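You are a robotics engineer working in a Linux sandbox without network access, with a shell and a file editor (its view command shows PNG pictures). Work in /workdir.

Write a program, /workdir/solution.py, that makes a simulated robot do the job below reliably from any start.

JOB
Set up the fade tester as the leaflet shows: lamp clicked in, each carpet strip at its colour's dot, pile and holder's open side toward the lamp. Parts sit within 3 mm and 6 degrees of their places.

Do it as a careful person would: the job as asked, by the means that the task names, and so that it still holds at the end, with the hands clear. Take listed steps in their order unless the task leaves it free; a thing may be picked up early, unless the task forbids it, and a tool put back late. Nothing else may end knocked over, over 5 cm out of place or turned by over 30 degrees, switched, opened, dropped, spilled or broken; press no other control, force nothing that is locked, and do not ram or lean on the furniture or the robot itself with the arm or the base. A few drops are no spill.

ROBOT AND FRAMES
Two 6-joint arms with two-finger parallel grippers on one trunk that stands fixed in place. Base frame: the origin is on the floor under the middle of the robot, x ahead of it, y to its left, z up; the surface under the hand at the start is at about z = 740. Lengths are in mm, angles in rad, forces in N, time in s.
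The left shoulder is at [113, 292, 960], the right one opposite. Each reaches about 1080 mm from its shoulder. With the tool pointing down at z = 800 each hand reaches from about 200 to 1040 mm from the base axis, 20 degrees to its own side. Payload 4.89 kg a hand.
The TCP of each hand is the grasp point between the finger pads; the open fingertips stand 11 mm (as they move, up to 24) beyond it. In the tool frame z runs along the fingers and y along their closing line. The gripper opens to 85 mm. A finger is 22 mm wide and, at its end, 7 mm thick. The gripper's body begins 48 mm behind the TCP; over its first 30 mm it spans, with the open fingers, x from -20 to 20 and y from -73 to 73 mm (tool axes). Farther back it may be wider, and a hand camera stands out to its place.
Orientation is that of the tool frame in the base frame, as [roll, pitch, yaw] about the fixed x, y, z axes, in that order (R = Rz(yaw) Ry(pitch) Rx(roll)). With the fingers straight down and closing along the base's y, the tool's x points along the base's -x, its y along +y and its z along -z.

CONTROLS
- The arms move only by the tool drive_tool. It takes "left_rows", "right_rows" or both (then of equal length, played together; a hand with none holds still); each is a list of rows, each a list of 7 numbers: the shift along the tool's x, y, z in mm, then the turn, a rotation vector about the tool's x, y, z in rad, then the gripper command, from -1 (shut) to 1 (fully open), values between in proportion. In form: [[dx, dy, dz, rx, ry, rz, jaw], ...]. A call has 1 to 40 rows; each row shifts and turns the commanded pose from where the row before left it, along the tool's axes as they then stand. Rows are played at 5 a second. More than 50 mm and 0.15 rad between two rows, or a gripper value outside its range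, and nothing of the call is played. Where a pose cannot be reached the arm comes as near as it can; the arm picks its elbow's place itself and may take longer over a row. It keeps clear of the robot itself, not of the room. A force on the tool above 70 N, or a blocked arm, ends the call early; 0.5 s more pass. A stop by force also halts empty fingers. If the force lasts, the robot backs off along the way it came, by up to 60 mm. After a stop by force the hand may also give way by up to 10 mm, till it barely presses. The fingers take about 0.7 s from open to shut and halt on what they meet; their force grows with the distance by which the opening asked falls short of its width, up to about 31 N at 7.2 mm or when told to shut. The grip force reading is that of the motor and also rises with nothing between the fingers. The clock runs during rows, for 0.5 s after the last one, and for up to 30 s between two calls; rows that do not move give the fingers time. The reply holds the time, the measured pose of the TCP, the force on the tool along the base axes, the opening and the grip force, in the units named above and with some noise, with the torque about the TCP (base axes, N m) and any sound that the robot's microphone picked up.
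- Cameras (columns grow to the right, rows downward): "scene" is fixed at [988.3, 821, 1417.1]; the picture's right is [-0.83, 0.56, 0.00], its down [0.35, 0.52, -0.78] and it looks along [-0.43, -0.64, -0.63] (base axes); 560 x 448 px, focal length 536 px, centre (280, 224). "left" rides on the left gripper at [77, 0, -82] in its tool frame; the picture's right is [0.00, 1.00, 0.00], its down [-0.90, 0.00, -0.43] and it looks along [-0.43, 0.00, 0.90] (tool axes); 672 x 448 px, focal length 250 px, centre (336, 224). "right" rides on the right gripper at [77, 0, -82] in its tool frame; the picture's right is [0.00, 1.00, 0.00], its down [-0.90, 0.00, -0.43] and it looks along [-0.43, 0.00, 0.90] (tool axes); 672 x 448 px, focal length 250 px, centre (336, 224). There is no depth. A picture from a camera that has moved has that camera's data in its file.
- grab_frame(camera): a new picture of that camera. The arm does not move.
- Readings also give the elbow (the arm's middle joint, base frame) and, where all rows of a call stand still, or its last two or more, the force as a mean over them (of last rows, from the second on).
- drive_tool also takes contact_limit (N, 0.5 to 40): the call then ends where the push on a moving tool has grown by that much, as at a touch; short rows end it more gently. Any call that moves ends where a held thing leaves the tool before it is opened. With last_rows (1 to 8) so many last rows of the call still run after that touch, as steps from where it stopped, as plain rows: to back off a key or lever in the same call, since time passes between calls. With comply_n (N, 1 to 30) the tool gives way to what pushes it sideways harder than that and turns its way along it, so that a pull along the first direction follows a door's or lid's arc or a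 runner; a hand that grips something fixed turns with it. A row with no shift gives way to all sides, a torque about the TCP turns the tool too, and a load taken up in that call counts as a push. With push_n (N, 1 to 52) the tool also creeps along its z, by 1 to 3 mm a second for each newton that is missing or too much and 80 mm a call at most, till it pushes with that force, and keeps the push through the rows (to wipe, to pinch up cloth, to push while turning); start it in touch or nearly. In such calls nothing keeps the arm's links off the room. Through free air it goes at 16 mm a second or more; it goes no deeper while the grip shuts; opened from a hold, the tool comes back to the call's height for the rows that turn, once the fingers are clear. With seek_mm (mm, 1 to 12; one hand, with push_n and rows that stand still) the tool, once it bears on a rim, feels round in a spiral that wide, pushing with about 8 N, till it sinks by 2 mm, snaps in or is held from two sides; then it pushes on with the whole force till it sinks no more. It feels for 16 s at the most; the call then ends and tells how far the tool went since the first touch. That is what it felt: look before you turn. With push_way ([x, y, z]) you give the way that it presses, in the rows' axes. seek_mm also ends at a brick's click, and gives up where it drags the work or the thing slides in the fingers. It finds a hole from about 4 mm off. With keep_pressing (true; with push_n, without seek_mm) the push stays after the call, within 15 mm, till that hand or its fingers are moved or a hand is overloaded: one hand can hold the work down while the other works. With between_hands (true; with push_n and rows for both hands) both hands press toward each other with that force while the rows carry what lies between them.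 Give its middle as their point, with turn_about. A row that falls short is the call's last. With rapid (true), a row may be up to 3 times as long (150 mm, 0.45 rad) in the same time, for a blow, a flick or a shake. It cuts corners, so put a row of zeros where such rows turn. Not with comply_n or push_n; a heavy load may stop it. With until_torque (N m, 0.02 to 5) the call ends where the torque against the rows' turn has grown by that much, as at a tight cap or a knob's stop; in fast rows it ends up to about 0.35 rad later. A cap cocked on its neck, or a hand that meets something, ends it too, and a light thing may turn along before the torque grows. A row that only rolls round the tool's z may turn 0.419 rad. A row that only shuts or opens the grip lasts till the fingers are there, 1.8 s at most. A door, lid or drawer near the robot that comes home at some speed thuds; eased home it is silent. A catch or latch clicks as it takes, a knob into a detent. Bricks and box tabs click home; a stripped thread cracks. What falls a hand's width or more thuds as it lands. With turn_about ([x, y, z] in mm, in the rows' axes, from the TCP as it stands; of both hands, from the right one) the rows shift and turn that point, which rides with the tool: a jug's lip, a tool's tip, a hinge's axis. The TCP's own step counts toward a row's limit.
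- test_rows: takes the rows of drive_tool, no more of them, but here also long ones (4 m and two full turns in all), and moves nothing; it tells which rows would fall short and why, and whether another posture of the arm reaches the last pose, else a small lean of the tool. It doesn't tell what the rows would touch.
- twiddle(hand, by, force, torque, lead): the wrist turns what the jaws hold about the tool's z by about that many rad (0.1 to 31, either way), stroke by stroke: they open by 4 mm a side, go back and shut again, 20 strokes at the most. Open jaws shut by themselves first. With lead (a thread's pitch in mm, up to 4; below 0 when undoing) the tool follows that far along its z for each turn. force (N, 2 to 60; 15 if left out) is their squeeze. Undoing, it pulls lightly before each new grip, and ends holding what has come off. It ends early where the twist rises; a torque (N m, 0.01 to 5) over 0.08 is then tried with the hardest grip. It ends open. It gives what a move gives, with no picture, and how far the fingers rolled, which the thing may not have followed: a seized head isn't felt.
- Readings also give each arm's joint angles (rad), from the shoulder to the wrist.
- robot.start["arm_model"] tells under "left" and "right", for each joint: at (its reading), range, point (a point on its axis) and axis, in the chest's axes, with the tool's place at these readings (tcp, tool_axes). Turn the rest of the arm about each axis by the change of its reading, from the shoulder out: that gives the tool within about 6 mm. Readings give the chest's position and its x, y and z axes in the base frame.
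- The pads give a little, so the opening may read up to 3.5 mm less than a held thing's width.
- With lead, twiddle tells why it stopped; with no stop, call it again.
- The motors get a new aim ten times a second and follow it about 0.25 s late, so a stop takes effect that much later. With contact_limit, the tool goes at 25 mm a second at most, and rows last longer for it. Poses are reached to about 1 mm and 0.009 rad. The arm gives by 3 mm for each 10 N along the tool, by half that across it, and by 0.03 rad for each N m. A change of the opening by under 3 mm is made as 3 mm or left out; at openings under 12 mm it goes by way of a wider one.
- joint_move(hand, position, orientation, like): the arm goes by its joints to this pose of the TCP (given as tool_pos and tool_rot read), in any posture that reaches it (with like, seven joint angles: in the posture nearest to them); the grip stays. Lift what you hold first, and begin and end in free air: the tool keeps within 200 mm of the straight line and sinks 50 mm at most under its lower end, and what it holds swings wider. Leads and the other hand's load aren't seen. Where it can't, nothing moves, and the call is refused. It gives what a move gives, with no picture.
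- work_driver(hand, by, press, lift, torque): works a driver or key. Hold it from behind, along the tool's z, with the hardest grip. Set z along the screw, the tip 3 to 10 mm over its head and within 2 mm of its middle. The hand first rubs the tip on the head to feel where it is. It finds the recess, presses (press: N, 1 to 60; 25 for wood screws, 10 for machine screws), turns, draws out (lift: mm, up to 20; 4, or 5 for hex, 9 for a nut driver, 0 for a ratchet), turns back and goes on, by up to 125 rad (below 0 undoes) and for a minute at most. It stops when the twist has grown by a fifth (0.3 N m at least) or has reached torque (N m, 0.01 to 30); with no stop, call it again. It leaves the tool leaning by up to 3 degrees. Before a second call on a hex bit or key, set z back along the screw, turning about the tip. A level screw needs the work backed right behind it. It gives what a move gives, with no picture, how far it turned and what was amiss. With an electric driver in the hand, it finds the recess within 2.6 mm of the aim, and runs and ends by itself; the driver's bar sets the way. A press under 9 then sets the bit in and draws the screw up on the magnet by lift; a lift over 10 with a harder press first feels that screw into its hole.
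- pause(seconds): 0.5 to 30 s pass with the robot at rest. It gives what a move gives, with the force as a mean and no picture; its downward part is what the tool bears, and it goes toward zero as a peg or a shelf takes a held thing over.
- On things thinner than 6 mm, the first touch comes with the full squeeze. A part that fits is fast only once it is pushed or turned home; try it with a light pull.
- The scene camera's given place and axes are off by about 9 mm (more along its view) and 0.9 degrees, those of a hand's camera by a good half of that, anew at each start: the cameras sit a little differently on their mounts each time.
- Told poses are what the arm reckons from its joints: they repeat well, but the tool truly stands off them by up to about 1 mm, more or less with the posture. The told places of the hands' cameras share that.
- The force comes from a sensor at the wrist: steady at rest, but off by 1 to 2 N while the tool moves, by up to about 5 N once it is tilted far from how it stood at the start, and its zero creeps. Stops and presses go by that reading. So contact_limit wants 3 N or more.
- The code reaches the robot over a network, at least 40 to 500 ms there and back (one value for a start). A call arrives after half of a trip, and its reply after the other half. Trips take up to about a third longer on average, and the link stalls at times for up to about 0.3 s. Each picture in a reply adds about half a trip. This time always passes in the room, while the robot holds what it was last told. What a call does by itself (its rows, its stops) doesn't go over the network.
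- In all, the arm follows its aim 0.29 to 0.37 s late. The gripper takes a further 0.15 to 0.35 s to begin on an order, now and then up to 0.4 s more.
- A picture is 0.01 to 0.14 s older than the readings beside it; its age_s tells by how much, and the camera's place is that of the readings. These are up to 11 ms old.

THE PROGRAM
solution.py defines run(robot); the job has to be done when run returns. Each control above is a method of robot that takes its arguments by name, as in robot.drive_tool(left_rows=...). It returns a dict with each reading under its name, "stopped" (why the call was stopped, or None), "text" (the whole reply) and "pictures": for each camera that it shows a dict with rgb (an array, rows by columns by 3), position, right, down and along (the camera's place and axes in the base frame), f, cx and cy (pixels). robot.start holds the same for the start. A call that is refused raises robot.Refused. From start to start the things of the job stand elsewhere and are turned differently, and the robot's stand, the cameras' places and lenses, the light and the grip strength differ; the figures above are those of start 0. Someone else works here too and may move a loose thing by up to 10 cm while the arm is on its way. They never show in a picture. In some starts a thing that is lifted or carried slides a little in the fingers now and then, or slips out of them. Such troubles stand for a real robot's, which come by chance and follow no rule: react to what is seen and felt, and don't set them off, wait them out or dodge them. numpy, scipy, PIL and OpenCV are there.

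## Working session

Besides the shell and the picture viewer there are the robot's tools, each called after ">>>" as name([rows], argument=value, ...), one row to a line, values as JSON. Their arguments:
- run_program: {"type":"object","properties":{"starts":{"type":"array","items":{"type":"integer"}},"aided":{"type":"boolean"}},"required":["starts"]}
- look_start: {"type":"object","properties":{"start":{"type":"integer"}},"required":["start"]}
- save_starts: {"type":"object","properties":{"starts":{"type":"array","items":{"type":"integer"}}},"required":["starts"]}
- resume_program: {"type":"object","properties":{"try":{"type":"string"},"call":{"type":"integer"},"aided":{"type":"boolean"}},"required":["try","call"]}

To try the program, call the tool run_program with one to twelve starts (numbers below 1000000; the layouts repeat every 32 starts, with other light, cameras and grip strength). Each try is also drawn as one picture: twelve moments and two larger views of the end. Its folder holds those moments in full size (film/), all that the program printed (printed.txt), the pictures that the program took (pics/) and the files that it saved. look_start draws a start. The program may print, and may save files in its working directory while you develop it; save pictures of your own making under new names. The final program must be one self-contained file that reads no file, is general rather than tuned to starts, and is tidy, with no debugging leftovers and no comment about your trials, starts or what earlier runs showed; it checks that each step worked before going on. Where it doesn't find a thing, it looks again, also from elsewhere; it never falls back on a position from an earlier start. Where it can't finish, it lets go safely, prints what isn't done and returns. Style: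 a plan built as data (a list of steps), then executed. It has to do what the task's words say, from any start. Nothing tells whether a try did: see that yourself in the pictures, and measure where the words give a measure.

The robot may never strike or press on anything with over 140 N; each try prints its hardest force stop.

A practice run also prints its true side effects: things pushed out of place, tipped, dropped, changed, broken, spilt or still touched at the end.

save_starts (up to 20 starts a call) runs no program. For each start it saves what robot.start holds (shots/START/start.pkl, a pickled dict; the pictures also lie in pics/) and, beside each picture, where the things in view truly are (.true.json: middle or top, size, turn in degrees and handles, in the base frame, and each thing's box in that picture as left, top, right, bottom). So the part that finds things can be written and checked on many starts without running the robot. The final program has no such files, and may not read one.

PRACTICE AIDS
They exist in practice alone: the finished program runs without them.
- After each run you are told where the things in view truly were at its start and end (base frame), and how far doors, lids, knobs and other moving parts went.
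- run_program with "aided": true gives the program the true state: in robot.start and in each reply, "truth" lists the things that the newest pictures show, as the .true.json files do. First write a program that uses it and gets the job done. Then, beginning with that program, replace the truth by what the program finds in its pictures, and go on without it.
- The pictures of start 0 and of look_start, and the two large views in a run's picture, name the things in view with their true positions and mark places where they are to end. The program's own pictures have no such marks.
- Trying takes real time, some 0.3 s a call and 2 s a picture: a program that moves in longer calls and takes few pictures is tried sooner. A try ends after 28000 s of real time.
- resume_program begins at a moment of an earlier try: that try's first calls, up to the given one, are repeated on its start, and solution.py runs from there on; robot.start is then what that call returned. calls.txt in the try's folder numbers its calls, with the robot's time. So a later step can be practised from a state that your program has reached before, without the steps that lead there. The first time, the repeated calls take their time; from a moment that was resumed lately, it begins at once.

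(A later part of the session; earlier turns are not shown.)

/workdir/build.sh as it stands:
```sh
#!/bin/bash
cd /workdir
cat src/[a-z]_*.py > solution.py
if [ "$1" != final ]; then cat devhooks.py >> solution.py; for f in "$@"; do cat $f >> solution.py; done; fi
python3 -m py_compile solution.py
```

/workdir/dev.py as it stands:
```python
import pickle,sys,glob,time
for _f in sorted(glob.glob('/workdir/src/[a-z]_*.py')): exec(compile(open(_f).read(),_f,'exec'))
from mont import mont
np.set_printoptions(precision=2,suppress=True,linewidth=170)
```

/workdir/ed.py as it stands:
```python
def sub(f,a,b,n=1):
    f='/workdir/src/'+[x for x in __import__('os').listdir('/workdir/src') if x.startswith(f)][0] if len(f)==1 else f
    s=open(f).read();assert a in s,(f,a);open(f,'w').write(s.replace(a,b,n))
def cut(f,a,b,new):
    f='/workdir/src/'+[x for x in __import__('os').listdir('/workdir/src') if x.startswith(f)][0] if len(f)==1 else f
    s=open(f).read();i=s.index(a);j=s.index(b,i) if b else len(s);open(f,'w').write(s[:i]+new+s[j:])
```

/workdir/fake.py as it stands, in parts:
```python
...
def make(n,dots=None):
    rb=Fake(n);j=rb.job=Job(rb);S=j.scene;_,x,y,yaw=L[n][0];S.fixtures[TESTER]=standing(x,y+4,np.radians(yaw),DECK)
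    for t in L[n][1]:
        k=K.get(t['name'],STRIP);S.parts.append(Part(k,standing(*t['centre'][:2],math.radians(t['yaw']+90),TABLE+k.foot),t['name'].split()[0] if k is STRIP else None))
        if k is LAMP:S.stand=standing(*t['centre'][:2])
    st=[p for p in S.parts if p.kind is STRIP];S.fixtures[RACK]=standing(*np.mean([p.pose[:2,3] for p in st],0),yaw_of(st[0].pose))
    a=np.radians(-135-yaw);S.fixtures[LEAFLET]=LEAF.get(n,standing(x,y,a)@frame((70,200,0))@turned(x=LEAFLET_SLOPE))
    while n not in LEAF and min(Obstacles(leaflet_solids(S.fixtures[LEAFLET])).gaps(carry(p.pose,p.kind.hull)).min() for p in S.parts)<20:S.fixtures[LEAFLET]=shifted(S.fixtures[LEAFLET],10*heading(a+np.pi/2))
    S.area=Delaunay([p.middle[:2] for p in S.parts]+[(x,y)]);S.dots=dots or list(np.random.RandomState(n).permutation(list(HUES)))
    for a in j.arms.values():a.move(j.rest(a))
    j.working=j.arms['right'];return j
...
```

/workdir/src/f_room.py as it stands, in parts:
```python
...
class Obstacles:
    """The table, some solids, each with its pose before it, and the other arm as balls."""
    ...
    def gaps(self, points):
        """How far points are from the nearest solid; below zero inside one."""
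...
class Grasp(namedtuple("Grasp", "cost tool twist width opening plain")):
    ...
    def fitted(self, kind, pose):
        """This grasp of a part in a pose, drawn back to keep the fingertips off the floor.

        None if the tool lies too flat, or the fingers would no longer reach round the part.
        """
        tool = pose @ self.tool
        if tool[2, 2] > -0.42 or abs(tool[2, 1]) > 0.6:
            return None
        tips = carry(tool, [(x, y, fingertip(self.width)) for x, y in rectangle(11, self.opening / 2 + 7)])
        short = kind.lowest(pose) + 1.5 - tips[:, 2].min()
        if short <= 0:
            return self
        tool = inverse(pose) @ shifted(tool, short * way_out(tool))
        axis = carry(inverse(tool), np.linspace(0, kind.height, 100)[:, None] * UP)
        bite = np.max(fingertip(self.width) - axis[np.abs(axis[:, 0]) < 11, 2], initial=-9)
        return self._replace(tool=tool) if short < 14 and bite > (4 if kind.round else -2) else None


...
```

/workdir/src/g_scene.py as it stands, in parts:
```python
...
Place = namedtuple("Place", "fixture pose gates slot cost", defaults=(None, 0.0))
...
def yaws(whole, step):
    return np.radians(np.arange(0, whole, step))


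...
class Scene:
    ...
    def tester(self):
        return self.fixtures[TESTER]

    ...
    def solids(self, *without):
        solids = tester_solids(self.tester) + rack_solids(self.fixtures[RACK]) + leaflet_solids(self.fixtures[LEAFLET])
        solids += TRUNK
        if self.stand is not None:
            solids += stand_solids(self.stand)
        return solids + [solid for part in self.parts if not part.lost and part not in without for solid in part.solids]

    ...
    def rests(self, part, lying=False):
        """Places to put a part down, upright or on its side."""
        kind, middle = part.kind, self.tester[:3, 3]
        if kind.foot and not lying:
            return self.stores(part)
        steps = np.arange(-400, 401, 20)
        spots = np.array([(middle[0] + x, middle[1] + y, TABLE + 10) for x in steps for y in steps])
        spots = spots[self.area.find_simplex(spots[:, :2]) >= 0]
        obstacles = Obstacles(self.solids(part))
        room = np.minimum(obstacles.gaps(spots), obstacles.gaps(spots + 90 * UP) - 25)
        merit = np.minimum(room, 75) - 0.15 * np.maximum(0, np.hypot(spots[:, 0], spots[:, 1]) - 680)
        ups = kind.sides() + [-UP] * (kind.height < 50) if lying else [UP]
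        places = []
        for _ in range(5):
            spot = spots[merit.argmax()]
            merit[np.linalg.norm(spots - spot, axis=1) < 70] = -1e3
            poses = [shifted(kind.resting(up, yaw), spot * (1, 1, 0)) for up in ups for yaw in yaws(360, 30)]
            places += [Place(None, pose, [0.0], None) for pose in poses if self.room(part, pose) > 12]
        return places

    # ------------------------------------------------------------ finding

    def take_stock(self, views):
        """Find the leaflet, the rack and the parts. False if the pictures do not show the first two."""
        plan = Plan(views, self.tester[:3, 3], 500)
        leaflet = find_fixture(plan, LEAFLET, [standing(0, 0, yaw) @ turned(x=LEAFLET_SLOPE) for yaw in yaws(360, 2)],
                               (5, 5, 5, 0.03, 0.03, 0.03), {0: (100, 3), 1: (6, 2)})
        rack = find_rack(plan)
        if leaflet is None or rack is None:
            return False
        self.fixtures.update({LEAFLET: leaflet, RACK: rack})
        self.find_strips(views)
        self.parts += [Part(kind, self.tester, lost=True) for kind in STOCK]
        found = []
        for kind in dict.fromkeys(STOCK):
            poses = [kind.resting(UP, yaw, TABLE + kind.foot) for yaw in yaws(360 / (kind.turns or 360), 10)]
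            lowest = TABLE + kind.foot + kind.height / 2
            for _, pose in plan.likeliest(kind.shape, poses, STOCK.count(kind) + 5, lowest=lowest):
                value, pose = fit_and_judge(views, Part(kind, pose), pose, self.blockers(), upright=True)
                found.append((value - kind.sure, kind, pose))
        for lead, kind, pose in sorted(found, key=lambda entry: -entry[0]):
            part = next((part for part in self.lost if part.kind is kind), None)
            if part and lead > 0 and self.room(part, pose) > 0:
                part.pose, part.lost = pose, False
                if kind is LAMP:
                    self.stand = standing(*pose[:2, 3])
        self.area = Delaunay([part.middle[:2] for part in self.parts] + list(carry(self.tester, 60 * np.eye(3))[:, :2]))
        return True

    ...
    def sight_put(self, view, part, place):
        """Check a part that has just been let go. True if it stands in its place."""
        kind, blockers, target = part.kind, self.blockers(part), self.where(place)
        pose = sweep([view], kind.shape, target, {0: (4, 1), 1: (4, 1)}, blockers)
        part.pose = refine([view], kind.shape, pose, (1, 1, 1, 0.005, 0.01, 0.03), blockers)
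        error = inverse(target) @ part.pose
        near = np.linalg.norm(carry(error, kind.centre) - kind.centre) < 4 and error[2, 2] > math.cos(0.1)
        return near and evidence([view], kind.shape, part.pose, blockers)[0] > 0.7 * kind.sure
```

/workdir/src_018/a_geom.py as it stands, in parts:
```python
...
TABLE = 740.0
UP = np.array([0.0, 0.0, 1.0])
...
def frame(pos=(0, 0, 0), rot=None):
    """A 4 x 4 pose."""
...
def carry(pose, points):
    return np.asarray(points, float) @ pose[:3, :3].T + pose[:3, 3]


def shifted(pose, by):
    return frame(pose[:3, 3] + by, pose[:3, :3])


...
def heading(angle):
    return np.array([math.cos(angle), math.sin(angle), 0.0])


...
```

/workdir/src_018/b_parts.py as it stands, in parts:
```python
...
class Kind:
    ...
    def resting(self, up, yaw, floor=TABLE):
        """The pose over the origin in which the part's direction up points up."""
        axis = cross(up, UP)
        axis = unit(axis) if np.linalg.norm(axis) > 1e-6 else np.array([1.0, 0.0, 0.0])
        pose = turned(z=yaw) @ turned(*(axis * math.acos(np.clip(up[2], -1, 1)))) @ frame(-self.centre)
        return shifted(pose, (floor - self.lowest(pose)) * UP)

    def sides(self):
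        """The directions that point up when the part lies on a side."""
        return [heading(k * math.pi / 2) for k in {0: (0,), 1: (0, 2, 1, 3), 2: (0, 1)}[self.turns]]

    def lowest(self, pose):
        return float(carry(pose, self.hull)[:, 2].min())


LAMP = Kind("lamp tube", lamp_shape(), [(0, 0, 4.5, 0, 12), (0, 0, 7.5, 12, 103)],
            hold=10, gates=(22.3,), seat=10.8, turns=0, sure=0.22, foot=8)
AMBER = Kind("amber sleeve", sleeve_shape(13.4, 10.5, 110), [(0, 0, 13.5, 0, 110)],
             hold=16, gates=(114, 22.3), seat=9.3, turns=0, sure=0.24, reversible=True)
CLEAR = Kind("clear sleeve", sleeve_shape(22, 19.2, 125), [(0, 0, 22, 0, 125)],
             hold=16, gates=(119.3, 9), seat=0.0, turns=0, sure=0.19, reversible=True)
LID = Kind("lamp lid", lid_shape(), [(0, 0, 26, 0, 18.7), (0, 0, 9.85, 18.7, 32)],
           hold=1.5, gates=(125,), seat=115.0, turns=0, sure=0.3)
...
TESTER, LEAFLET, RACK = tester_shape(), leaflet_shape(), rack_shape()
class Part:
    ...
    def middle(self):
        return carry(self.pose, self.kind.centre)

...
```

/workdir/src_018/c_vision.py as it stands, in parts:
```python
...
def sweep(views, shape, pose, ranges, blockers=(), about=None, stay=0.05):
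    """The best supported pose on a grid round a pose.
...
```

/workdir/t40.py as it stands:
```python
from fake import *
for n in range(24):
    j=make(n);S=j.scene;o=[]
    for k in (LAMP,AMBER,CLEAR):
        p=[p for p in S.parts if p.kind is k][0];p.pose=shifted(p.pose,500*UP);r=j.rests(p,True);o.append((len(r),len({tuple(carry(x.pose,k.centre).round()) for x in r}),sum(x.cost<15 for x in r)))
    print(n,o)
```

View /workdir/view/ov.png

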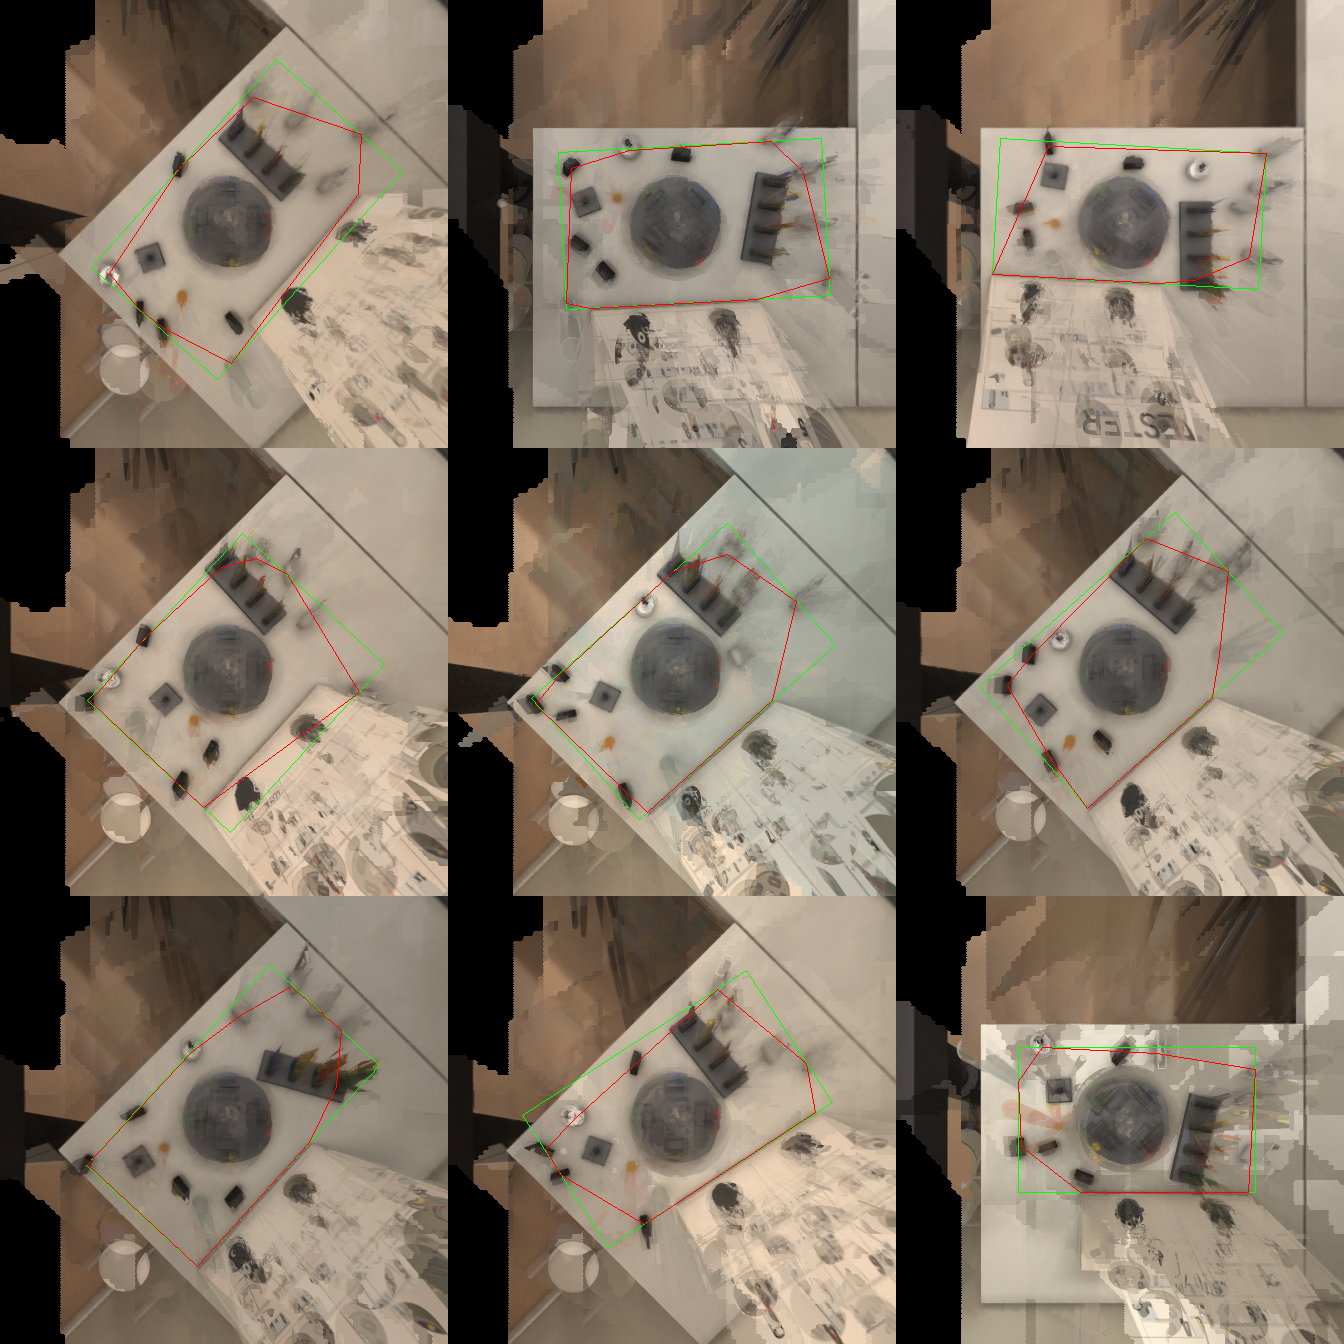

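```bash
cd /workdir && cat > /tmp/p5.py <<'EOF'
import sys;sys.path.insert(0,'/workdir')
from ed import *
sub('g','''        self.area = Delaunay([part.middle[:2] for part in self.parts] + list(carry(self.tester, 60 * np.eye(3))[:, :2]))
''','''        on_table = [part.middle for part in self.parts] + list(carry(leaflet, [(-200, 0, 0), (200, 0, 0)]))
        self.area = Delaunay(np.array(on_table + [self.tester[:3, 3]])[:, :2])
''')
cut('g','        steps = np.arange(-400, 401, 20)','    # ------------------------------------------------------------ finding','''        steps = np.arange(-400, 401, 10)
        spots = np.array([(middle[0] + x, middle[1] + y, TABLE + 10) for x in steps for y in steps])
        ring = [(25 if lying else 0) * heading(angle)[:2] for angle in yaws(360, 45)]
        spots = spots[(self.area.find_simplex(spots[:, None, :2] + ring) >= 0).all(1)]
        obstacles = Obstacles(self.solids(part))
        room = np.minimum(obstacles.gaps(spots), obstacles.gaps(spots + 90 * UP) - 25)
        merit = np.minimum(room, 75) - 0.15 * np.maximum(0, np.hypot(spots[:, 0], spots[:, 1]) - 680)
        ups = kind.sides() + [-UP] * (kind.height < 50) if lying else [UP]
        places = []
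        for _ in range(9 if lying and kind.round else 5):
            spot = spots[merit.argmax()]
            merit[np.linalg.norm(spots - spot, axis=1) < (45 if lying and kind.round else 70)] = -1e3
            poses = [shifted(kind.resting(up, yaw), spot * (1, 1, 0)) for up in ups for yaw in yaws(360, 30)]
            places += [Place(None, pose, [0.0], None) for pose in poses if self.room(part, pose) > 10]
        return places

''')
sub('/workdir/fake.py',"+[(x,y)]);S.dots","+[(x,y)]+list(carry(S.fixtures[LEAFLET],[(-200,0,0),(200,0,0)])[:,:2]));S.dots")
EOF
python3 /tmp/p5.py && ./build.sh && sed -i 's/sum(x.cost<15 for x in r)/int(sum(x.cost<15 for x in r))/' t40.py && time python3 t40.py
```

```text
0 [(66, 10, 15), (64, 11, 44), (58, 8, 48)]
1 [(53, 8, 16), (64, 8, 60), (46, 5, 46)]
2 [(62, 11, 13), (32, 7, 20), (24, 6, 22)]
3 [(82, 9, 19), (106, 9, 70), (98, 9, 98)]
4 [(50, 8, 11), (78, 8, 42), (76, 7, 74)]
5 [(71, 9, 27), (52, 8, 38), (46, 6, 44)]
6 [(43, 8, 11), (40, 7, 14), (32, 5, 28)]
7 [(29, 5, 13), (24, 6, 20), (8, 2, 8)]
8 [(54, 12, 10), (50, 7, 24), (52, 10, 50)]
9 [(39, 7, 9), (38, 6, 26), (24, 6, 24)]
10 [(63, 9, 25), (56, 7, 32), (46, 6, 46)]
11 [(39, 9, 4), (26, 7, 4), (14, 5, 10)]
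12 [(65, 9, 19), (56, 7, 26), (40, 7, 40)]
13 [(50, 9, 11), (40, 7, 18), (24, 7, 22)]
14 [(46, 6, 20), (72, 8, 70), (82, 8, 80)]
15 [(66, 9, 19), (40, 7, 26), (104, 9, 102)]
16 [(49, 10, 10), (60, 10, 52), (40, 6, 40)]
17 [(59, 9, 28), (40, 8, 36), (40, 8, 40)]
18 [(48, 8, 21), (36, 7, 26), (28, 3, 20)]
19 [(68, 9, 27), (78, 9, 50), (106, 9, 106)]
20 [(87, 13, 35), (90, 14, 58), (74, 9, 64)]
21 [(56, 9, 26), (54, 7, 32), (28, 6, 24)]
22 [(66, 9, 26), (44, 7, 38), (40, 5, 40)]
23 [(44, 9, 11), (36, 7, 20), (44, 8, 40)]
real	1m6.331s
user	1m8.222s
sys	0m0.208s
```

```bash
cd /workdir && cat > x_c.py <<'EOF'

PLAN=[s for s in PLAN if s.kind in (LAMP,)]
_run_c=run
def run(robot):
    global _ROWS
    _ROWS=13 if abs(robot.start['left_tool_pos'][0]-622.1)<.3 else 5
    _run_c(robot)
EOF
./build.sh x_drop.py x_c.py
```

```text
(no output)
```

>>> run_program(starts=[0,2,5,7], aided=true)

```text
start 0: the program ran to its end; ended at 231 s after 90 calls; force stops 0; side effects: none; picture: runs/020_start0/film.png
truly, at the start (base frame, mm): strip holder middle [795.0, 457.0, 773.0], turned 64.0 degrees; red fade strip middle [725.0, 216.0, 795.0], turned -140.0 degrees; black hood middle [381.0, -79.0, 754.0], turned -4.0 degrees; strip holder middle [754.0, 364.0, 773.0], turned 80.0 degrees; blue fade strip middle [650.0, 304.0, 795.0], turned -140.0 degrees; black hood middle [346.0, -23.0, 754.0], turned 163.0 degrees; strip holder middle [816.0, 329.0, 773.0], turned 101.0 degrees; green fade strip middle [762.0, 171.0, 795.0], turned -140.0 degrees; black hood middle [556.0, -64.0, 754.0], turned -55.0 degrees; strip holder middle [856.0, 256.0, 773.0], turned 48.0 degrees; yellow fade strip middle [687.0, 260.0, 795.0], turned -140.0 degrees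; black hood middle [392.0, 90.0, 754.0], turned -146.0 degrees; amber filter sleeve middle [503.0, -111.0, 795.0], turned -146.0 degrees; clear filter sleeve middle [535.0, -202.0, 802.0], turned 27.0 degrees; lamp lid middle [523.0, 228.0, 756.0], turned -12.0 degrees; lamp tube middle [476.0, 8.0, 800.0], turned -134.0 degrees
truly, at the end (base frame, mm): strip holder middle [795.0, 457.0, 773.0], turned 64.0 degrees; red fade strip middle [725.0, 216.0, 795.0], turned -140.0 degrees; black hood middle [381.0, -79.0, 754.0], turned -4.0 degrees; strip holder middle [754.0, 364.0, 773.0], turned 80.0 degrees; blue fade strip middle [650.0, 304.0, 795.0], turned -140.0 degrees; black hood middle [346.0, -23.0, 754.0], turned 163.0 degrees; strip holder middle [816.0, 329.0, 773.0], turned 101.0 degrees; green fade strip middle [762.0, 171.0, 795.0], turned -140.0 degrees; black hood middle [556.0, -64.0, 754.0], turned -55.0 degrees; strip holder middle [856.0, 256.0, 773.0], turned 48.0 degrees; yellow fade strip middle [687.0, 260.0, 795.0], turned -140.0 degrees; black hood middle [392.0, 90.0, 754.0], turned -146.0 degrees; amber filter sleeve middle [503.0, -111.0, 795.0], turned -146.0 degrees; clear filter sleeve middle [535.0, -202.0, 802.0], turned 27.0 degrees; lamp lid middle [523.0, 228.0, 756.0], turned -12.0 degrees; lamp tube middle [633.0, 74.0, 846.0], turned -12.0 degrees
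At the lamp tube: the lamp tube slipped out of the fingers.
The fade tester is set up.

start 2: the program ran to its end; ended at 197 s after 74 calls; force stops 0; side effects: none; picture: runs/020_start2/film.png
truly, at the start (base frame, mm): strip holder middle [849.0, 11.0, 773.0], turned 3.0 degrees; red fade strip middle [820.0, -211.0, 795.0], turned 170.0 degrees; black hood middle [620.0, -31.0, 754.0], turned 174.0 degrees; strip holder middle [927.0, -66.0, 773.0], turned 11.0 degrees; blue fade strip middle [840.0, -97.0, 795.0], turned 170.0 degrees; black hood middle [436.0, -310.0, 754.0], turned 133.0 degrees; strip holder middle [926.0, -195.0, 773.0], turned 156.0 degrees; green fade strip middle [810.0, -268.0, 795.0], turned 170.0 degrees; black hood middle [347.0, -57.0, 754.0], turned 44.0 degrees; strip holder middle [993.0, -333.0, 773.0], turned 56.0 degrees; yellow fade strip middle [830.0, -154.0, 795.0], turned 170.0 degrees; black hood middle [370.0, -243.0, 754.0], turned -36.0 degrees; amber filter sleeve middle [462.0, -132.0, 795.0], turned -152.0 degrees; clear filter sleeve middle [334.0, -395.0, 802.0], turned 111.0 degrees; lamp lid middle [492.0, -11.0, 756.0], turned 23.0 degrees; lamp tube middle [384.0, -142.0, 800.0], turned -159.0 degrees
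truly, at the end (base frame, mm): strip holder middle [849.0, 11.0, 773.0], turned 3.0 degrees; red fade strip middle [820.0, -211.0, 795.0], turned 170.0 degrees; black hood middle [620.0, -31.0, 754.0], turned 174.0 degrees; strip holder middle [927.0, -66.0, 773.0], turned 11.0 degrees; blue fade strip middle [840.0, -97.0, 795.0], turned 170.0 degrees; black hood middle [436.0, -310.0, 754.0], turned 133.0 degrees; strip holder middle [926.0, -195.0, 773.0], turned 156.0 degrees; green fade strip middle [810.0, -268.0, 795.0], turned 170.0 degrees; black hood middle [347.0, -57.0, 754.0], turned 44.0 degrees; strip holder middle [993.0, -333.0, 773.0], turned 56.0 degrees; yellow fade strip middle [830.0, -154.0, 795.0], turned 170.0 degrees; black hood middle [370.0, -243.0, 754.0], turned -36.0 degrees; amber filter sleeve middle [462.0, -132.0, 795.0], turned -152.0 degrees; clear filter sleeve middle [334.0, -395.0, 802.0], turned 111.0 degrees; lamp lid middle [492.0, -11.0, 756.0], turned 23.0 degrees; lamp tube middle [600.0, -195.0, 846.0], turned -168.0 degrees
At the lamp tube: the lamp tube slipped out of the fingers.
The fade tester is set up.

start 5: the program ran to its end; ended at 224 s after 89 calls; force stops 0; side effects: none; picture: runs/020_start5/film.png
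truly, at the start (base frame, mm): strip holder middle [780.0, 363.0, 773.0], turned 62.0 degrees; red fade strip middle [774.0, 177.0, 795.0], turned -141.0 degrees; black hood middle [388.0, -98.0, 754.0], turned 17.0 degrees; strip holder middle [796.0, 286.0, 773.0], turned -82.0 degrees; blue fade strip middle [702.0, 268.0, 795.0], turned -141.0 degrees; black hood middle [598.0, -223.0, 754.0], turned 99.0 degrees; strip holder middle [904.0, 200.0, 773.0], turned 115.0 degrees; green fade strip middle [810.0, 131.0, 795.0], turned -141.0 degrees; black hood middle [576.0, 172.0, 754.0], turned -106.0 degrees; strip holder middle [1004.0, 180.0, 773.0], turned 72.0 degrees; yellow fade strip middle [738.0, 222.0, 795.0], turned -141.0 degrees; black hood middle [350.0, -36.0, 754.0], turned -27.0 degrees; amber filter sleeve middle [566.0, -77.0, 795.0], turned -98.0 degrees; clear filter sleeve middle [635.0, -146.0, 802.0], turned 40.0 degrees; lamp lid middle [428.0, 45.0, 756.0], turned -120.0 degrees; lamp tube middle [479.0, -39.0, 800.0], turned -110.0 degrees
truly, at the end (base frame, mm): strip holder middle [780.0, 363.0, 773.0], turned 62.0 degrees; red fade strip middle [774.0, 177.0, 795.0], turned -141.0 degrees; black hood middle [388.0, -98.0, 754.0], turned 17.0 degrees; strip holder middle [796.0, 286.0, 773.0], turned -82.0 degrees; blue fade strip middle [702.0, 268.0, 795.0], turned -141.0 degrees; black hood middle [598.0, -223.0, 754.0], turned 99.0 degrees; strip holder middle [904.0, 200.0, 773.0], turned 115.0 degrees; green fade strip middle [810.0, 131.0, 795.0], turned -141.0 degrees; black hood middle [576.0, 172.0, 754.0], turned -106.0 degrees; strip holder middle [1004.0, 180.0, 773.0], turned 72.0 degrees; yellow fade strip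 middle [738.0, 222.0, 795.0], turned -141.0 degrees; black hood middle [350.0, -36.0, 754.0], turned -27.0 degrees; amber filter sleeve middle [566.0, -77.0, 795.0], turned -98.0 degrees; clear filter sleeve middle [635.0, -146.0, 802.0], turned 40.0 degrees; lamp lid middle [428.0, 45.0, 756.0], turned -120.0 degrees; lamp tube middle [668.0, 39.0, 846.0], turned -101.0 degrees
At the lamp tube: the lamp tube slipped out of the fingers.
The fade tester is set up.

start 7: the program ran to its end; ended at 183 s after 77 calls; force stops 0; side effects: none; picture: runs/020_start7/film.png
truly, at the start (base frame, mm): strip holder middle [966.0, -20.0, 773.0], turned 176.0 degrees; red fade strip middle [785.0, -279.0, 795.0], turned -179.0 degrees; black hood middle [421.0, -1.0, 754.0], turned -82.0 degrees; strip holder middle [897.0, -157.0, 773.0], turned 166.0 degrees; blue fade strip middle [783.0, -163.0, 795.0], turned -179.0 degrees; black hood middle [629.0, -52.0, 754.0], turned -178.0 degrees; strip holder middle [940.0, -109.0, 773.0], turned -17.0 degrees; green fade strip middle [785.0, -337.0, 795.0], turned -179.0 degrees; black hood middle [358.0, -158.0, 754.0], turned -162.0 degrees; strip holder middle [922.0, -280.0, 773.0], turned -32.0 degrees; yellow fade strip middle [784.0, -221.0, 795.0], turned -179.0 degrees; black hood middle [369.0, -234.0, 754.0], turned 99.0 degrees; amber filter sleeve middle [437.0, -196.0, 795.0], turned 179.0 degrees; clear filter sleeve middle [430.0, -279.0, 802.0], turned -105.0 degrees; lamp lid middle [787.0, -65.0, 756.0], turned -179.0 degrees; lamp tube middle [435.0, -78.0, 800.0], turned 170.0 degrees
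truly, at the end (base frame, mm): strip holder middle [966.0, -20.0, 773.0], turned 176.0 degrees; red fade strip middle [785.0, -279.0, 795.0], turned -179.0 degrees; black hood middle [489.0, 0.0, 754.0], turned -68.0 degrees; strip holder middle [897.0, -157.0, 773.0], turned 166.0 degrees; blue fade strip middle [783.0, -163.0, 795.0], turned -179.0 degrees; black hood middle [629.0, -52.0, 754.0], turned -178.0 degrees; strip holder middle [940.0, -109.0, 773.0], turned -17.0 degrees; green fade strip middle [785.0, -337.0, 795.0], turned -179.0 degrees; black hood middle [358.0, -158.0, 754.0], turned -162.0 degrees; strip holder middle [922.0, -280.0, 773.0], turned -32.0 degrees; yellow fade strip middle [784.0, -221.0, 795.0], turned -179.0 degrees; black hood middle [369.0, -234.0, 754.0], turned 99.0 degrees; amber filter sleeve middle [437.0, -196.0, 795.0], turned 179.0 degrees; clear filter sleeve middle [430.0, -279.0, 802.0], turned -105.0 degrees; lamp lid middle [787.0, -65.0, 756.0], turned -179.0 degrees; lamp tube middle [600.0, -195.0, 846.0], turned 14.0 degrees
At the lamp tube: the lamp tube slipped out of the fingers.
The fade tester is set up.
```

```bash
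cd /workdir; for s in 0 2 5 7; do echo == $s; sed -n '/FORCED/,$p' runs/020_start$s/log.txt | grep -v "look [0-9]\|TROUBLE in fit\|sight_fixture" | cut -c1-150; done
```

```text
== 0
 104.8    FORCED DROP lamp tube [622.86  70.63 904.98]
 104.8    LOST lamp tube [622.86  70.63 904.98] by _mv2
 104.8 TROUBLE in put the lamp tube slipped out of the fingers
 108.5 find_lost
 108.5 look_about [622.86  70.63 904.98] 0.0
 127.0 search None cpu 14.8
 127.0       lamp tube  [614.97  93.99 798.54] up [ 0.99 -0.   -0.14] yaw 30  ev 0.41 824
 127.0 fit the lamp tube
 127.0 take right lamp tube grasp(w15 c10.4 tilt73)
 158.0    fit sight_loose d [-0.2  -0.06 -0.04 -0.    0.   -0.12] at [570.93  67.94 805.92] ev 0.46 201
 158.0    fit sight_loose d [ 0.09 -0.09  0.09  0.   -0.    0.46] at [658.5  120.17 791.16] ev 0.33 195
 161.8    feel [ -0.9   1.6 -36. ] 5 free [602.17  85.18 816.17] F [-1.1 -0.2  0.8] gap 44.5
 165.8 put right place(- [447.93  90.67 747.5 ] None)
 168.4    held d [-1.25 -0.42 -0.1  -0.01  0.04  0.15] ev 0.25 135
 172.1    feel [ -0.   -0.  -22.7] 5 free [-185.4    15.55  -31.02] F [-0.7 -0.7 -0.3] gap 14.8
 174.6    feel [-0. -0. -9.] 4 touch [-185.7    15.65  -32.72] F [-0.4 -0.6  0.6] gap 14.8
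 178.5    fit sight_put d [-0.54  0.34  0.15  0.46 -0.18  0.02] at [448.4   90.57 744.98] ev 0.43 208
 178.5 fit the lamp tube
 178.5 take left lamp tube grasp(w15 c8.0 tilt40)
 189.7    fit sight_loose d [-0.24 -0.24  0.36 -0.    0.    0.69] at [447.7   89.03 745.34] ev 0.51 205
 189.7    fit sight_loose d [ 0.19  0.5  -0.26  0.   -0.    0.1 ] at [497.54 179.78 744.72] ev 0.26 212
 194.6    feel [ -0.   0. -36.] 5 free [498.61 181.13 763.44] F [-1.   0.1  3.7] gap 34.8
 199.1 put left place(T [ 0.   0.  10.8] None)
 205.8    held d [-0.16  1.03 -0.07  0.12 -0.   -0.62] ev 0.44 195
 209.6    feel [ -0.   -0.  -22.5] 5 free [-0.2   0.1  26.85] F [-0.8 -2.3  0. ] gap 14.8
 212.6    feel [-0.  -0.  -8.5] 4 free [ 0.71 -0.09 17.65] F [-0.5 -3.1 -1.2] gap 14.8
 215.0    feel [ -0.   -0.  -14.8] 6 touch [ 1.11 -0.42 11.62] F [-0.4 -2.6 -0.7] gap 14.8
 215.0 click left
 217.5    feel [-0. -0. -6.] 25 free [ 1.4  -0.26 11.37] F [-1.5 -1.6 11.2] gap 14.8
 220.1    TEXT heard: snap
 220.1    feel [-0. -0. -6.] 25 free [ 3.43 -1.18 10.47] F [ 0.2 -3.3 18.8] gap 14.8
 226.2    fit sight_put d [-0.24 -0.1  -0.4   0.04 -0.08  0.  ] at [634.26  75.18 794.08] ev 0.52 169
 226.2 withdraw
 230.5 END cpu 56.338815523 pics 27 calls 90
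== 2
 119.7    FORCED DROP lamp tube [ 384.93 -140.95  927.6 ]
 119.7    LOST lamp tube [ 384.93 -140.95  927.6 ] by _mv2
 119.7 TROUBLE in put the lamp tube slipped out of the fingers
 123.9 find_lost
 123.9 look_about [ 384.93 -140.95  927.6 ] 0.0
 145.1 search None cpu 0.3
 145.1       lamp tube  [ 384.67 -140.7   800.19] up [-0.  0.  1.] yaw 0  ev 0.44 756
 145.1 fit the lamp tube
 145.1 take right lamp tube grasp(w15 c0.0 tilt0)
 155.8    fit sight_loose d [ 0.13 -0.25  0.03 -0.    0.   -0.  ] at [ 384.8  -140.95  748.72] ev 0.44 183
 155.8    fit sight_loose d [-1.4  -0.52 -0.08  0.   -0.    0.  ] at [ 383.4  -141.47  851.65] ev 0.26 192
 160.7    feel [ -0.   0. -36.] 5 free [ 385.08 -141.11  856.69] F [ 0.2 -0.2  0. ] gap 34.7
 165.2 put right place(T [ 0.   0.  10.8] None)
 168.9    held d [-0.22  0.02  0.08  0.   -0.15 -0.  ] ev 0.43 187
 173.7    feel [ -0.   -0.  -22.6] 5 free [ 0.43  0.16 27.11] F [-0.1 -0.1 -0.3] gap 14.5
 177.3    feel [-0.  -0.  -8.5] 4 free [-0.22  0.07 17.21] F [ 0.1  0.1 -0.2] gap 14.5
 180.0    feel [ -0.   -0.  -14.4] 6 touch [ 0.48  0.21 11.41] F [-0.1 -0.3  1.2] gap 14.5
 180.0 click right
 182.8    feel [-0. -0. -6.] 25 free [ 0.77  0.07 11.11] F [-1.6 -0.8 14.4] gap 14.5
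 185.7    TEXT heard: snap
 185.7    feel [-0. -0. -6.] 25 free [ 0.75 -0.72 10.21] F [-2.7 -1.1 24.8] gap 14.5
 192.6    fit sight_put d [-0.13  0.17 -0.01  0.09  0.01 -0.  ] at [ 601.21 -193.9   794.4 ] ev 0.44 163
 192.6 withdraw
 196.9 END cpu 31.820861006999998 pics 24 calls 74
== 5
 101.5    FORCED DROP lamp tube [610.13  14.21 868.65]
 101.5    LOST lamp tube [610.13  14.21 868.65] by _mv2
 101.5 TROUBLE in put the lamp tube slipped out of the fingers
 104.9 find_lost
 104.9 look_about [610.13  14.21 868.65] 0.0
 123.4 search None cpu 16.0
 123.4       lamp tube  [585.12 -42.21 747.3 ] up [ 1. -0. -0.] yaw -30  ev 0.31 647
 123.4 fit the lamp tube
 123.4 take right lamp tube grasp(w15 c15.0 tilt140)
 150.0    fit sight_loose d [-0.19 -0.32  0.04 -0.   -0.    0.  ] at [540.51 -16.48 747.34] ev 0.42 211
 150.0    fit sight_loose d [-0.27  0.18 -0.13  0.    0.    0.21] at [629.17 -68.25 747.22] ev 0.28 210
 153.6    feel [  0.   0. -36.] 5 free [547.32 -20.67 765.38] F [-0.3  1.5  1.5] gap 26.0
 157.5 put right place(- [508.64 130.03 747.5 ] None)
 161.6    held d [-1.58 -0.03  2.75  0.1  -0.   -0.48] ev 0.36 206
 165.1    feel [ -0.   -0.  -20.1] 5 free [-159.75   91.88  -30.95] F [0.1 1.3 1.2] gap 14.8
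 168.4    feel [-0.  -0.  -9.6] 4 touch [-159.84   91.44  -39.26] F [-0.2  1.3  2.3] gap 14.8
 172.3    fit sight_put d [-0.21  0.04 -0.19  0.25 -0.07  0.  ] at [508.6  130.22 744.29] ev 0.44 211
 172.3 fit the lamp tube
 172.3 take left lamp tube grasp(w15 c6.0 tilt30)
 184.8    fit sight_loose d [-0.35 -0.17  0.2   0.    0.    0.06] at [509.19 132.05 744.49] ev 0.51 208
 184.8    fit sight_loose d [-0.02  0.4  -0.15 -0.   -0.   -0.02] at [509.73  29.45 744.2 ] ev 0.27 207
 188.4    feel [ -0.  -0. -36.] 5 free [510.52  25.46 761.46] F [ 4.3 -0.1 -1.8] gap 34.8
 192.2 put left place(T [ 0.   0.  10.8] None)
 198.8    held d [ 0.61 -0.45 -0.41  0.09  0.37 -0.33] ev 0.41 203
 202.5    feel [ -0.   -0.  -22.9] 5 free [-0.21 -0.3  27.4 ] F [-1.1 -0.6  0.4] gap 14.8
 205.7    feel [-0.  -0.  -9.1] 4 free [ 0.39  0.28 18.05] F [-0.7 -2.1  0.9] gap 14.8
 208.1    feel [ -0.   -0.  -15.3] 6 touch [ 0.67  0.17 11.44] F [-1.4 -1.8  1.7] gap 14.8
 208.1 click left
 210.6    feel [-0. -0. -6.] 25 free [ 0.87  0.08 11.06] F [-2.2 -1.3 12.9] gap 14.8
 213.1    TEXT heard: snap
 213.1    feel [-0. -0. -6.] 25 free [ 2.97 -1.46 10.04] F [-1.9 -1.3 21.5] gap 14.8
 219.3    fit sight_put d [-0.12  0.02 -0.44  0.03 -0.13  0.  ] at [668.7   38.24 793.88] ev 0.54 171
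 219.3 withdraw
 223.7 END cpu 54.252464756 pics 27 calls 89
== 7
 105.7    FORCED DROP lamp tube [ 484.59 -113.01  847.11]
 105.7    LOST lamp tube [ 484.59 -113.01  847.11] by _mv2
 105.7 TROUBLE in put the lamp tube slipped out of the fingers
 109.2 find_lost
 109.2 look_about [ 484.59 -113.01  847.11] 0.0
 127.8 search None cpu 7.6
 127.8       lamp tube  [391.96 -35.65 757.8 ] up [ 0.99 -0.   -0.14] yaw 137  ev 0.39 778
 127.8 fit the lamp tube
 127.8 take right lamp tube grasp(w15 c9.0 tilt45)
 140.6    fit sight_loose d [-0.1  -0.15 -0.04 -0.   -0.   -0.15] at [431.23 -70.35 765.11] ev 0.46 208
 140.6    fit sight_loose d [-0.02 -0.05 -0.08 -0.   -0.    0.16] at [354.36  -3.41 750.34] ev 0.27 211
 146.8    feel [  0.   0. -36.] 5 free [353.35  -1.56 767.8 ] F [ 0.9 -0.4 -0.2] gap 35.2
 150.8 put right place(T [ 0.   0.  10.8] None)
 158.8    held d [ 0.15 -0.34  0.03 -0.    0.08  0.03] ev 0.37 207
 162.5    feel [ -0.   -0.  -22.4] 5 free [-0.84  0.36 27.84] F [ 1.2 -0.3  0.1] gap 14.7
 169.4    feel [ -0.   -0.  -10.3] 4 free [ 0.55 -0.83 17.12] F [ 1.6 -0.2  0.2] gap 14.7
 171.4    feel [ -0.   -0.  -14.3] 6 touch [ 0.37 -0.63 12.34] F [ 1.9 -0.5  1.7] gap 14.7
 171.4 click right
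 174.0    TEXT heard: snap
 174.0    feel [-0. -0. -6.] 25 free [ 0.45  0.11 11.05] F [-1.5 -1.3 11.6] gap 14.7
 179.4    fit sight_put d [-0.2  -0.21  0.17 -0.07  0.12  0.  ] at [ 599.03 -194.33  794.66] ev 0.46 171
 179.4 withdraw
 182.9 END cpu 37.995845221 pics 24 calls 77
```

```bash
cd /workdir && cat > /tmp/p6.py <<'EOF'
import sys;sys.path.insert(0,'/workdir')
from ed import *
sub('g','''        pose = sweep([view], kind.shape, target, {0: (4, 1), 1: (4, 1)}, blockers)
''','''        pose = sweep([view], kind.shape, target, {0: (4, 1), 1: (4, 1)}, blockers, frame(target[:3, 3]))
''')
sub('f','short = kind.lowest(pose) + 1.5','short = max(kind.lowest(pose), TABLE) + 1.5')
EOF
python3 /tmp/p6.py && cat > x_d.py <<'EOF'

PLAN=[s for s in PLAN if s.kind in (LAMP,AMBER,CLEAR,LID)]
_ROWS=7;_SEED=5
EOF
./build.sh x_drop.py x_d.py
```

```text
(no output)
```

>>> run_program(starts=[1,11,14], aided=true)

```text
start 1: the program ran to its end; ended at 570 s after 242 calls; force stops 0; side effects: none; picture: runs/021_start1/film.png
truly, at the start (base frame, mm): strip holder middle [811.0, 284.0, 773.0], turned 129.0 degrees; red fade strip middle [847.0, 106.0, 795.0], turned -134.0 degrees; black hood middle [626.0, 106.0, 754.0], turned -104.0 degrees; strip holder middle [911.0, 223.0, 773.0], turned -151.0 degrees; blue fade strip middle [764.0, 187.0, 795.0], turned -134.0 degrees; black hood middle [583.0, -291.0, 754.0], turned 100.0 degrees; strip holder middle [988.0, 65.0, 773.0], turned -133.0 degrees; green fade strip middle [888.0, 66.0, 795.0], turned -134.0 degrees; black hood middle [527.0, -248.0, 754.0], turned -90.0 degrees; strip holder middle [1081.0, 191.0, 773.0], turned 6.0 degrees; yellow fade strip middle [806.0, 147.0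, 795.0], turned -134.0 degrees; black hood middle [759.0, -273.0, 754.0], turned -47.0 degrees; amber filter sleeve middle [633.0, -211.0, 795.0], turned -121.0 degrees; clear filter sleeve middle [757.0, -384.0, 802.0], turned 46.0 degrees; lamp lid middle [451.0, -157.0, 756.0], turned 142.0 degrees; lamp tube middle [554.0, -116.0, 800.0], turned -161.0 degrees
truly, at the end (base frame, mm): strip holder middle [811.0, 284.0, 773.0], turned 129.0 degrees; red fade strip middle [847.0, 106.0, 795.0], turned -134.0 degrees; black hood middle [626.0, 106.0, 754.0], turned -104.0 degrees; strip holder middle [911.0, 223.0, 773.0], turned -151.0 degrees; blue fade strip middle [764.0, 187.0, 795.0], turned -134.0 degrees; black hood middle [573.0, -303.0, 754.0], turned 122.0 degrees; strip holder middle [988.0, 65.0, 773.0], turned -133.0 degrees; green fade strip middle [888.0, 66.0, 795.0], turned -134.0 degrees; black hood middle [517.0, -251.0, 754.0], turned -73.0 degrees; strip holder middle [1081.0, 191.0, 773.0], turned 6.0 degrees; yellow fade strip middle [806.0, 147.0, 795.0], turned -134.0 degrees; black hood middle [759.0, -273.0, 754.0], turned -47.0 degrees; amber filter sleeve middle [739.0, -32.0, 848.0], turned 140.0 degrees; clear filter sleeve middle [739.0, -32.0, 845.0], turned 77.0 degrees; lamp lid middle [740.0, -32.0, 914.0], turned 149.0 degrees; lamp tube middle [739.0, -32.0, 846.0], turned -12.0 degrees
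At the lamp tube: the lamp tube slipped out of the fingers.
At the amber sleeve: the amber sleeve slipped out of the fingers.
At the clear sleeve: the clear sleeve slipped out of the fingers.
At the clear sleeve: the hood is not where it was.
At the lamp lid: the lamp lid slipped out of the fingers.
The fade tester is set up.

start 11: the program ran to its end; ended at 836 s after 360 calls; force stops 0; side effects: none; picture: runs/021_start11/film.png
truly, at the start (base frame, mm): strip holder middle [690.0, -31.0, 773.0], turned 93.0 degrees; red fade strip middle [776.0, -273.0, 795.0], turned 167.0 degrees; black hood middle [419.0, -263.0, 754.0], turned 19.0 degrees; strip holder middle [939.0, -69.0, 773.0], turned -151.0 degrees; blue fade strip middle [803.0, -160.0, 795.0], turned 167.0 degrees; black hood middle [599.0, -39.0, 754.0], turned -135.0 degrees; strip holder middle [908.0, -143.0, 773.0], turned -159.0 degrees; green fade strip middle [763.0, -329.0, 795.0], turned 167.0 degrees; black hood middle [352.0, -263.0, 754.0], turned 94.0 degrees; strip holder middle [917.0, -279.0, 773.0], turned 55.0 degrees; yellow fade strip middle [790.0, -216.0, 795.0], turned 167.0 degrees; black hood middle [508.0, -334.0, 754.0], turned -21.0 degrees; amber filter sleeve middle [447.0, -212.0, 795.0], turned -152.0 degrees; clear filter sleeve middle [345.0, -98.0, 802.0], turned 180.0 degrees; lamp lid middle [405.0, -14.0, 756.0], turned 154.0 degrees; lamp tube middle [447.0, -123.0, 800.0], turned -176.0 degrees
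truly, at the end (base frame, mm): strip holder middle [690.0, -31.0, 773.0], turned 93.0 degrees; red fade strip middle [776.0, -273.0, 795.0], turned 167.0 degrees; black hood middle [419.0, -263.0, 754.0], turned 19.0 degrees; strip holder middle [939.0, -69.0, 773.0], turned -151.0 degrees; blue fade strip middle [803.0, -160.0, 795.0], turned 167.0 degrees; black hood middle [599.0, -39.0, 754.0], turned -135.0 degrees; strip holder middle [908.0, -143.0, 773.0], turned -159.0 degrees; green fade strip middle [763.0, -329.0, 795.0], turned 167.0 degrees; black hood middle [352.0, -263.0, 754.0], turned 94.0 degrees; strip holder middle [917.0, -279.0, 773.0], turned 55.0 degrees; yellow fade strip middle [790.0, -216.0, 795.0], turned 167.0 degrees; black hood middle [508.0, -334.0, 754.0], turned -21.0 degrees; amber filter sleeve middle [600.0, -195.0, 848.0], turned 105.0 degrees; clear filter sleeve middle [600.0, -195.0, 845.0], turned 25.0 degrees; lamp lid middle [600.0, -195.0, 914.0], turned 99.0 degrees; lamp tube middle [600.0, -195.0, 846.0], turned -46.0 degrees
At the lamp tube: the lamp tube slipped out of the fingers.
At the amber sleeve: the amber sleeve slipped out of the fingers.
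At the clear sleeve: the clear sleeve slipped out of the fingers.
At the clear sleeve: the clear sleeve does not go in.
At the clear sleeve: the clear sleeve did not stay in its place.
At the lamp lid: the lamp lid slipped out of the fingers.
The fade tester is set up.

start 14: the program ran to its end; ended at 459 s after 188 calls; force stops 0; side effects: none; picture: runs/021_start14/film.png
truly, at the start (base frame, mm): strip holder middle [908.0, 226.0, 773.0], turned -57.0 degrees; red fade strip middle [825.0, 208.0, 795.0], turned -134.0 degrees; black hood middle [475.0, -70.0, 754.0], turned -167.0 degrees; strip holder middle [876.0, 332.0, 773.0], turned -15.0 degrees; blue fade strip middle [741.0, 288.0, 795.0], turned -134.0 degrees; black hood middle [460.0, 33.0, 754.0], turned 135.0 degrees; strip holder middle [1048.0, 215.0, 773.0], turned -124.0 degrees; green fade strip middle [867.0, 168.0, 795.0], turned -134.0 degrees; black hood middle [398.0, -43.0, 754.0], turned -52.0 degrees; strip holder middle [894.0, 75.0, 773.0], turned -61.0 degrees; yellow fade strip middle [783.0, 248.0, 795.0], turned -134.0 degrees; black hood middle [620.0, -262.0, 754.0], turned 112.0 degrees; amber filter sleeve middle [582.0, -136.0, 795.0], turned -114.0 degrees; clear filter sleeve middle [725.0, -193.0, 802.0], turned 71.0 degrees; lamp lid middle [670.0, 197.0, 756.0], turned 118.0 degrees; lamp tube middle [571.0, -25.0, 800.0], turned -116.0 degrees
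truly, at the end (base frame, mm): strip holder middle [908.0, 226.0, 773.0], turned -57.0 degrees; red fade strip middle [825.0, 208.0, 795.0], turned -134.0 degrees; black hood middle [475.0, -70.0, 754.0], turned -167.0 degrees; strip holder middle [876.0, 332.0, 773.0], turned -15.0 degrees; blue fade strip middle [741.0, 288.0, 795.0], turned -134.0 degrees; black hood middle [460.0, 33.0, 754.0], turned 135.0 degrees; strip holder middle [1048.0, 215.0, 773.0], turned -124.0 degrees; green fade strip middle [867.0, 168.0, 795.0], turned -134.0 degrees; black hood middle [398.0, -43.0, 754.0], turned -52.0 degrees; strip holder middle [894.0, 75.0, 773.0], turned -61.0 degrees; yellow fade strip middle [783.0, 248.0, 795.0], turned -134.0 degrees; black hood middle [620.0, -262.0, 754.0], turned 112.0 degrees; amber filter sleeve middle [739.0, 40.0, 848.0], turned -111.0 degrees; clear filter sleeve middle [739.0, 39.0, 845.0], turned 97.0 degrees; lamp lid middle [739.0, 39.0, 914.0], turned 38.0 degrees; lamp tube middle [739.0, 39.0, 846.0], turned 179.0 degrees
At the lamp tube: the lamp tube slipped out of the fingers.
At the amber sleeve: the amber sleeve slipped out of the fingers.
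At the clear sleeve: the clear sleeve slipped out of the fingers.
At the lamp lid: the lamp lid slipped out of the fingers.
The fade tester is set up.
```

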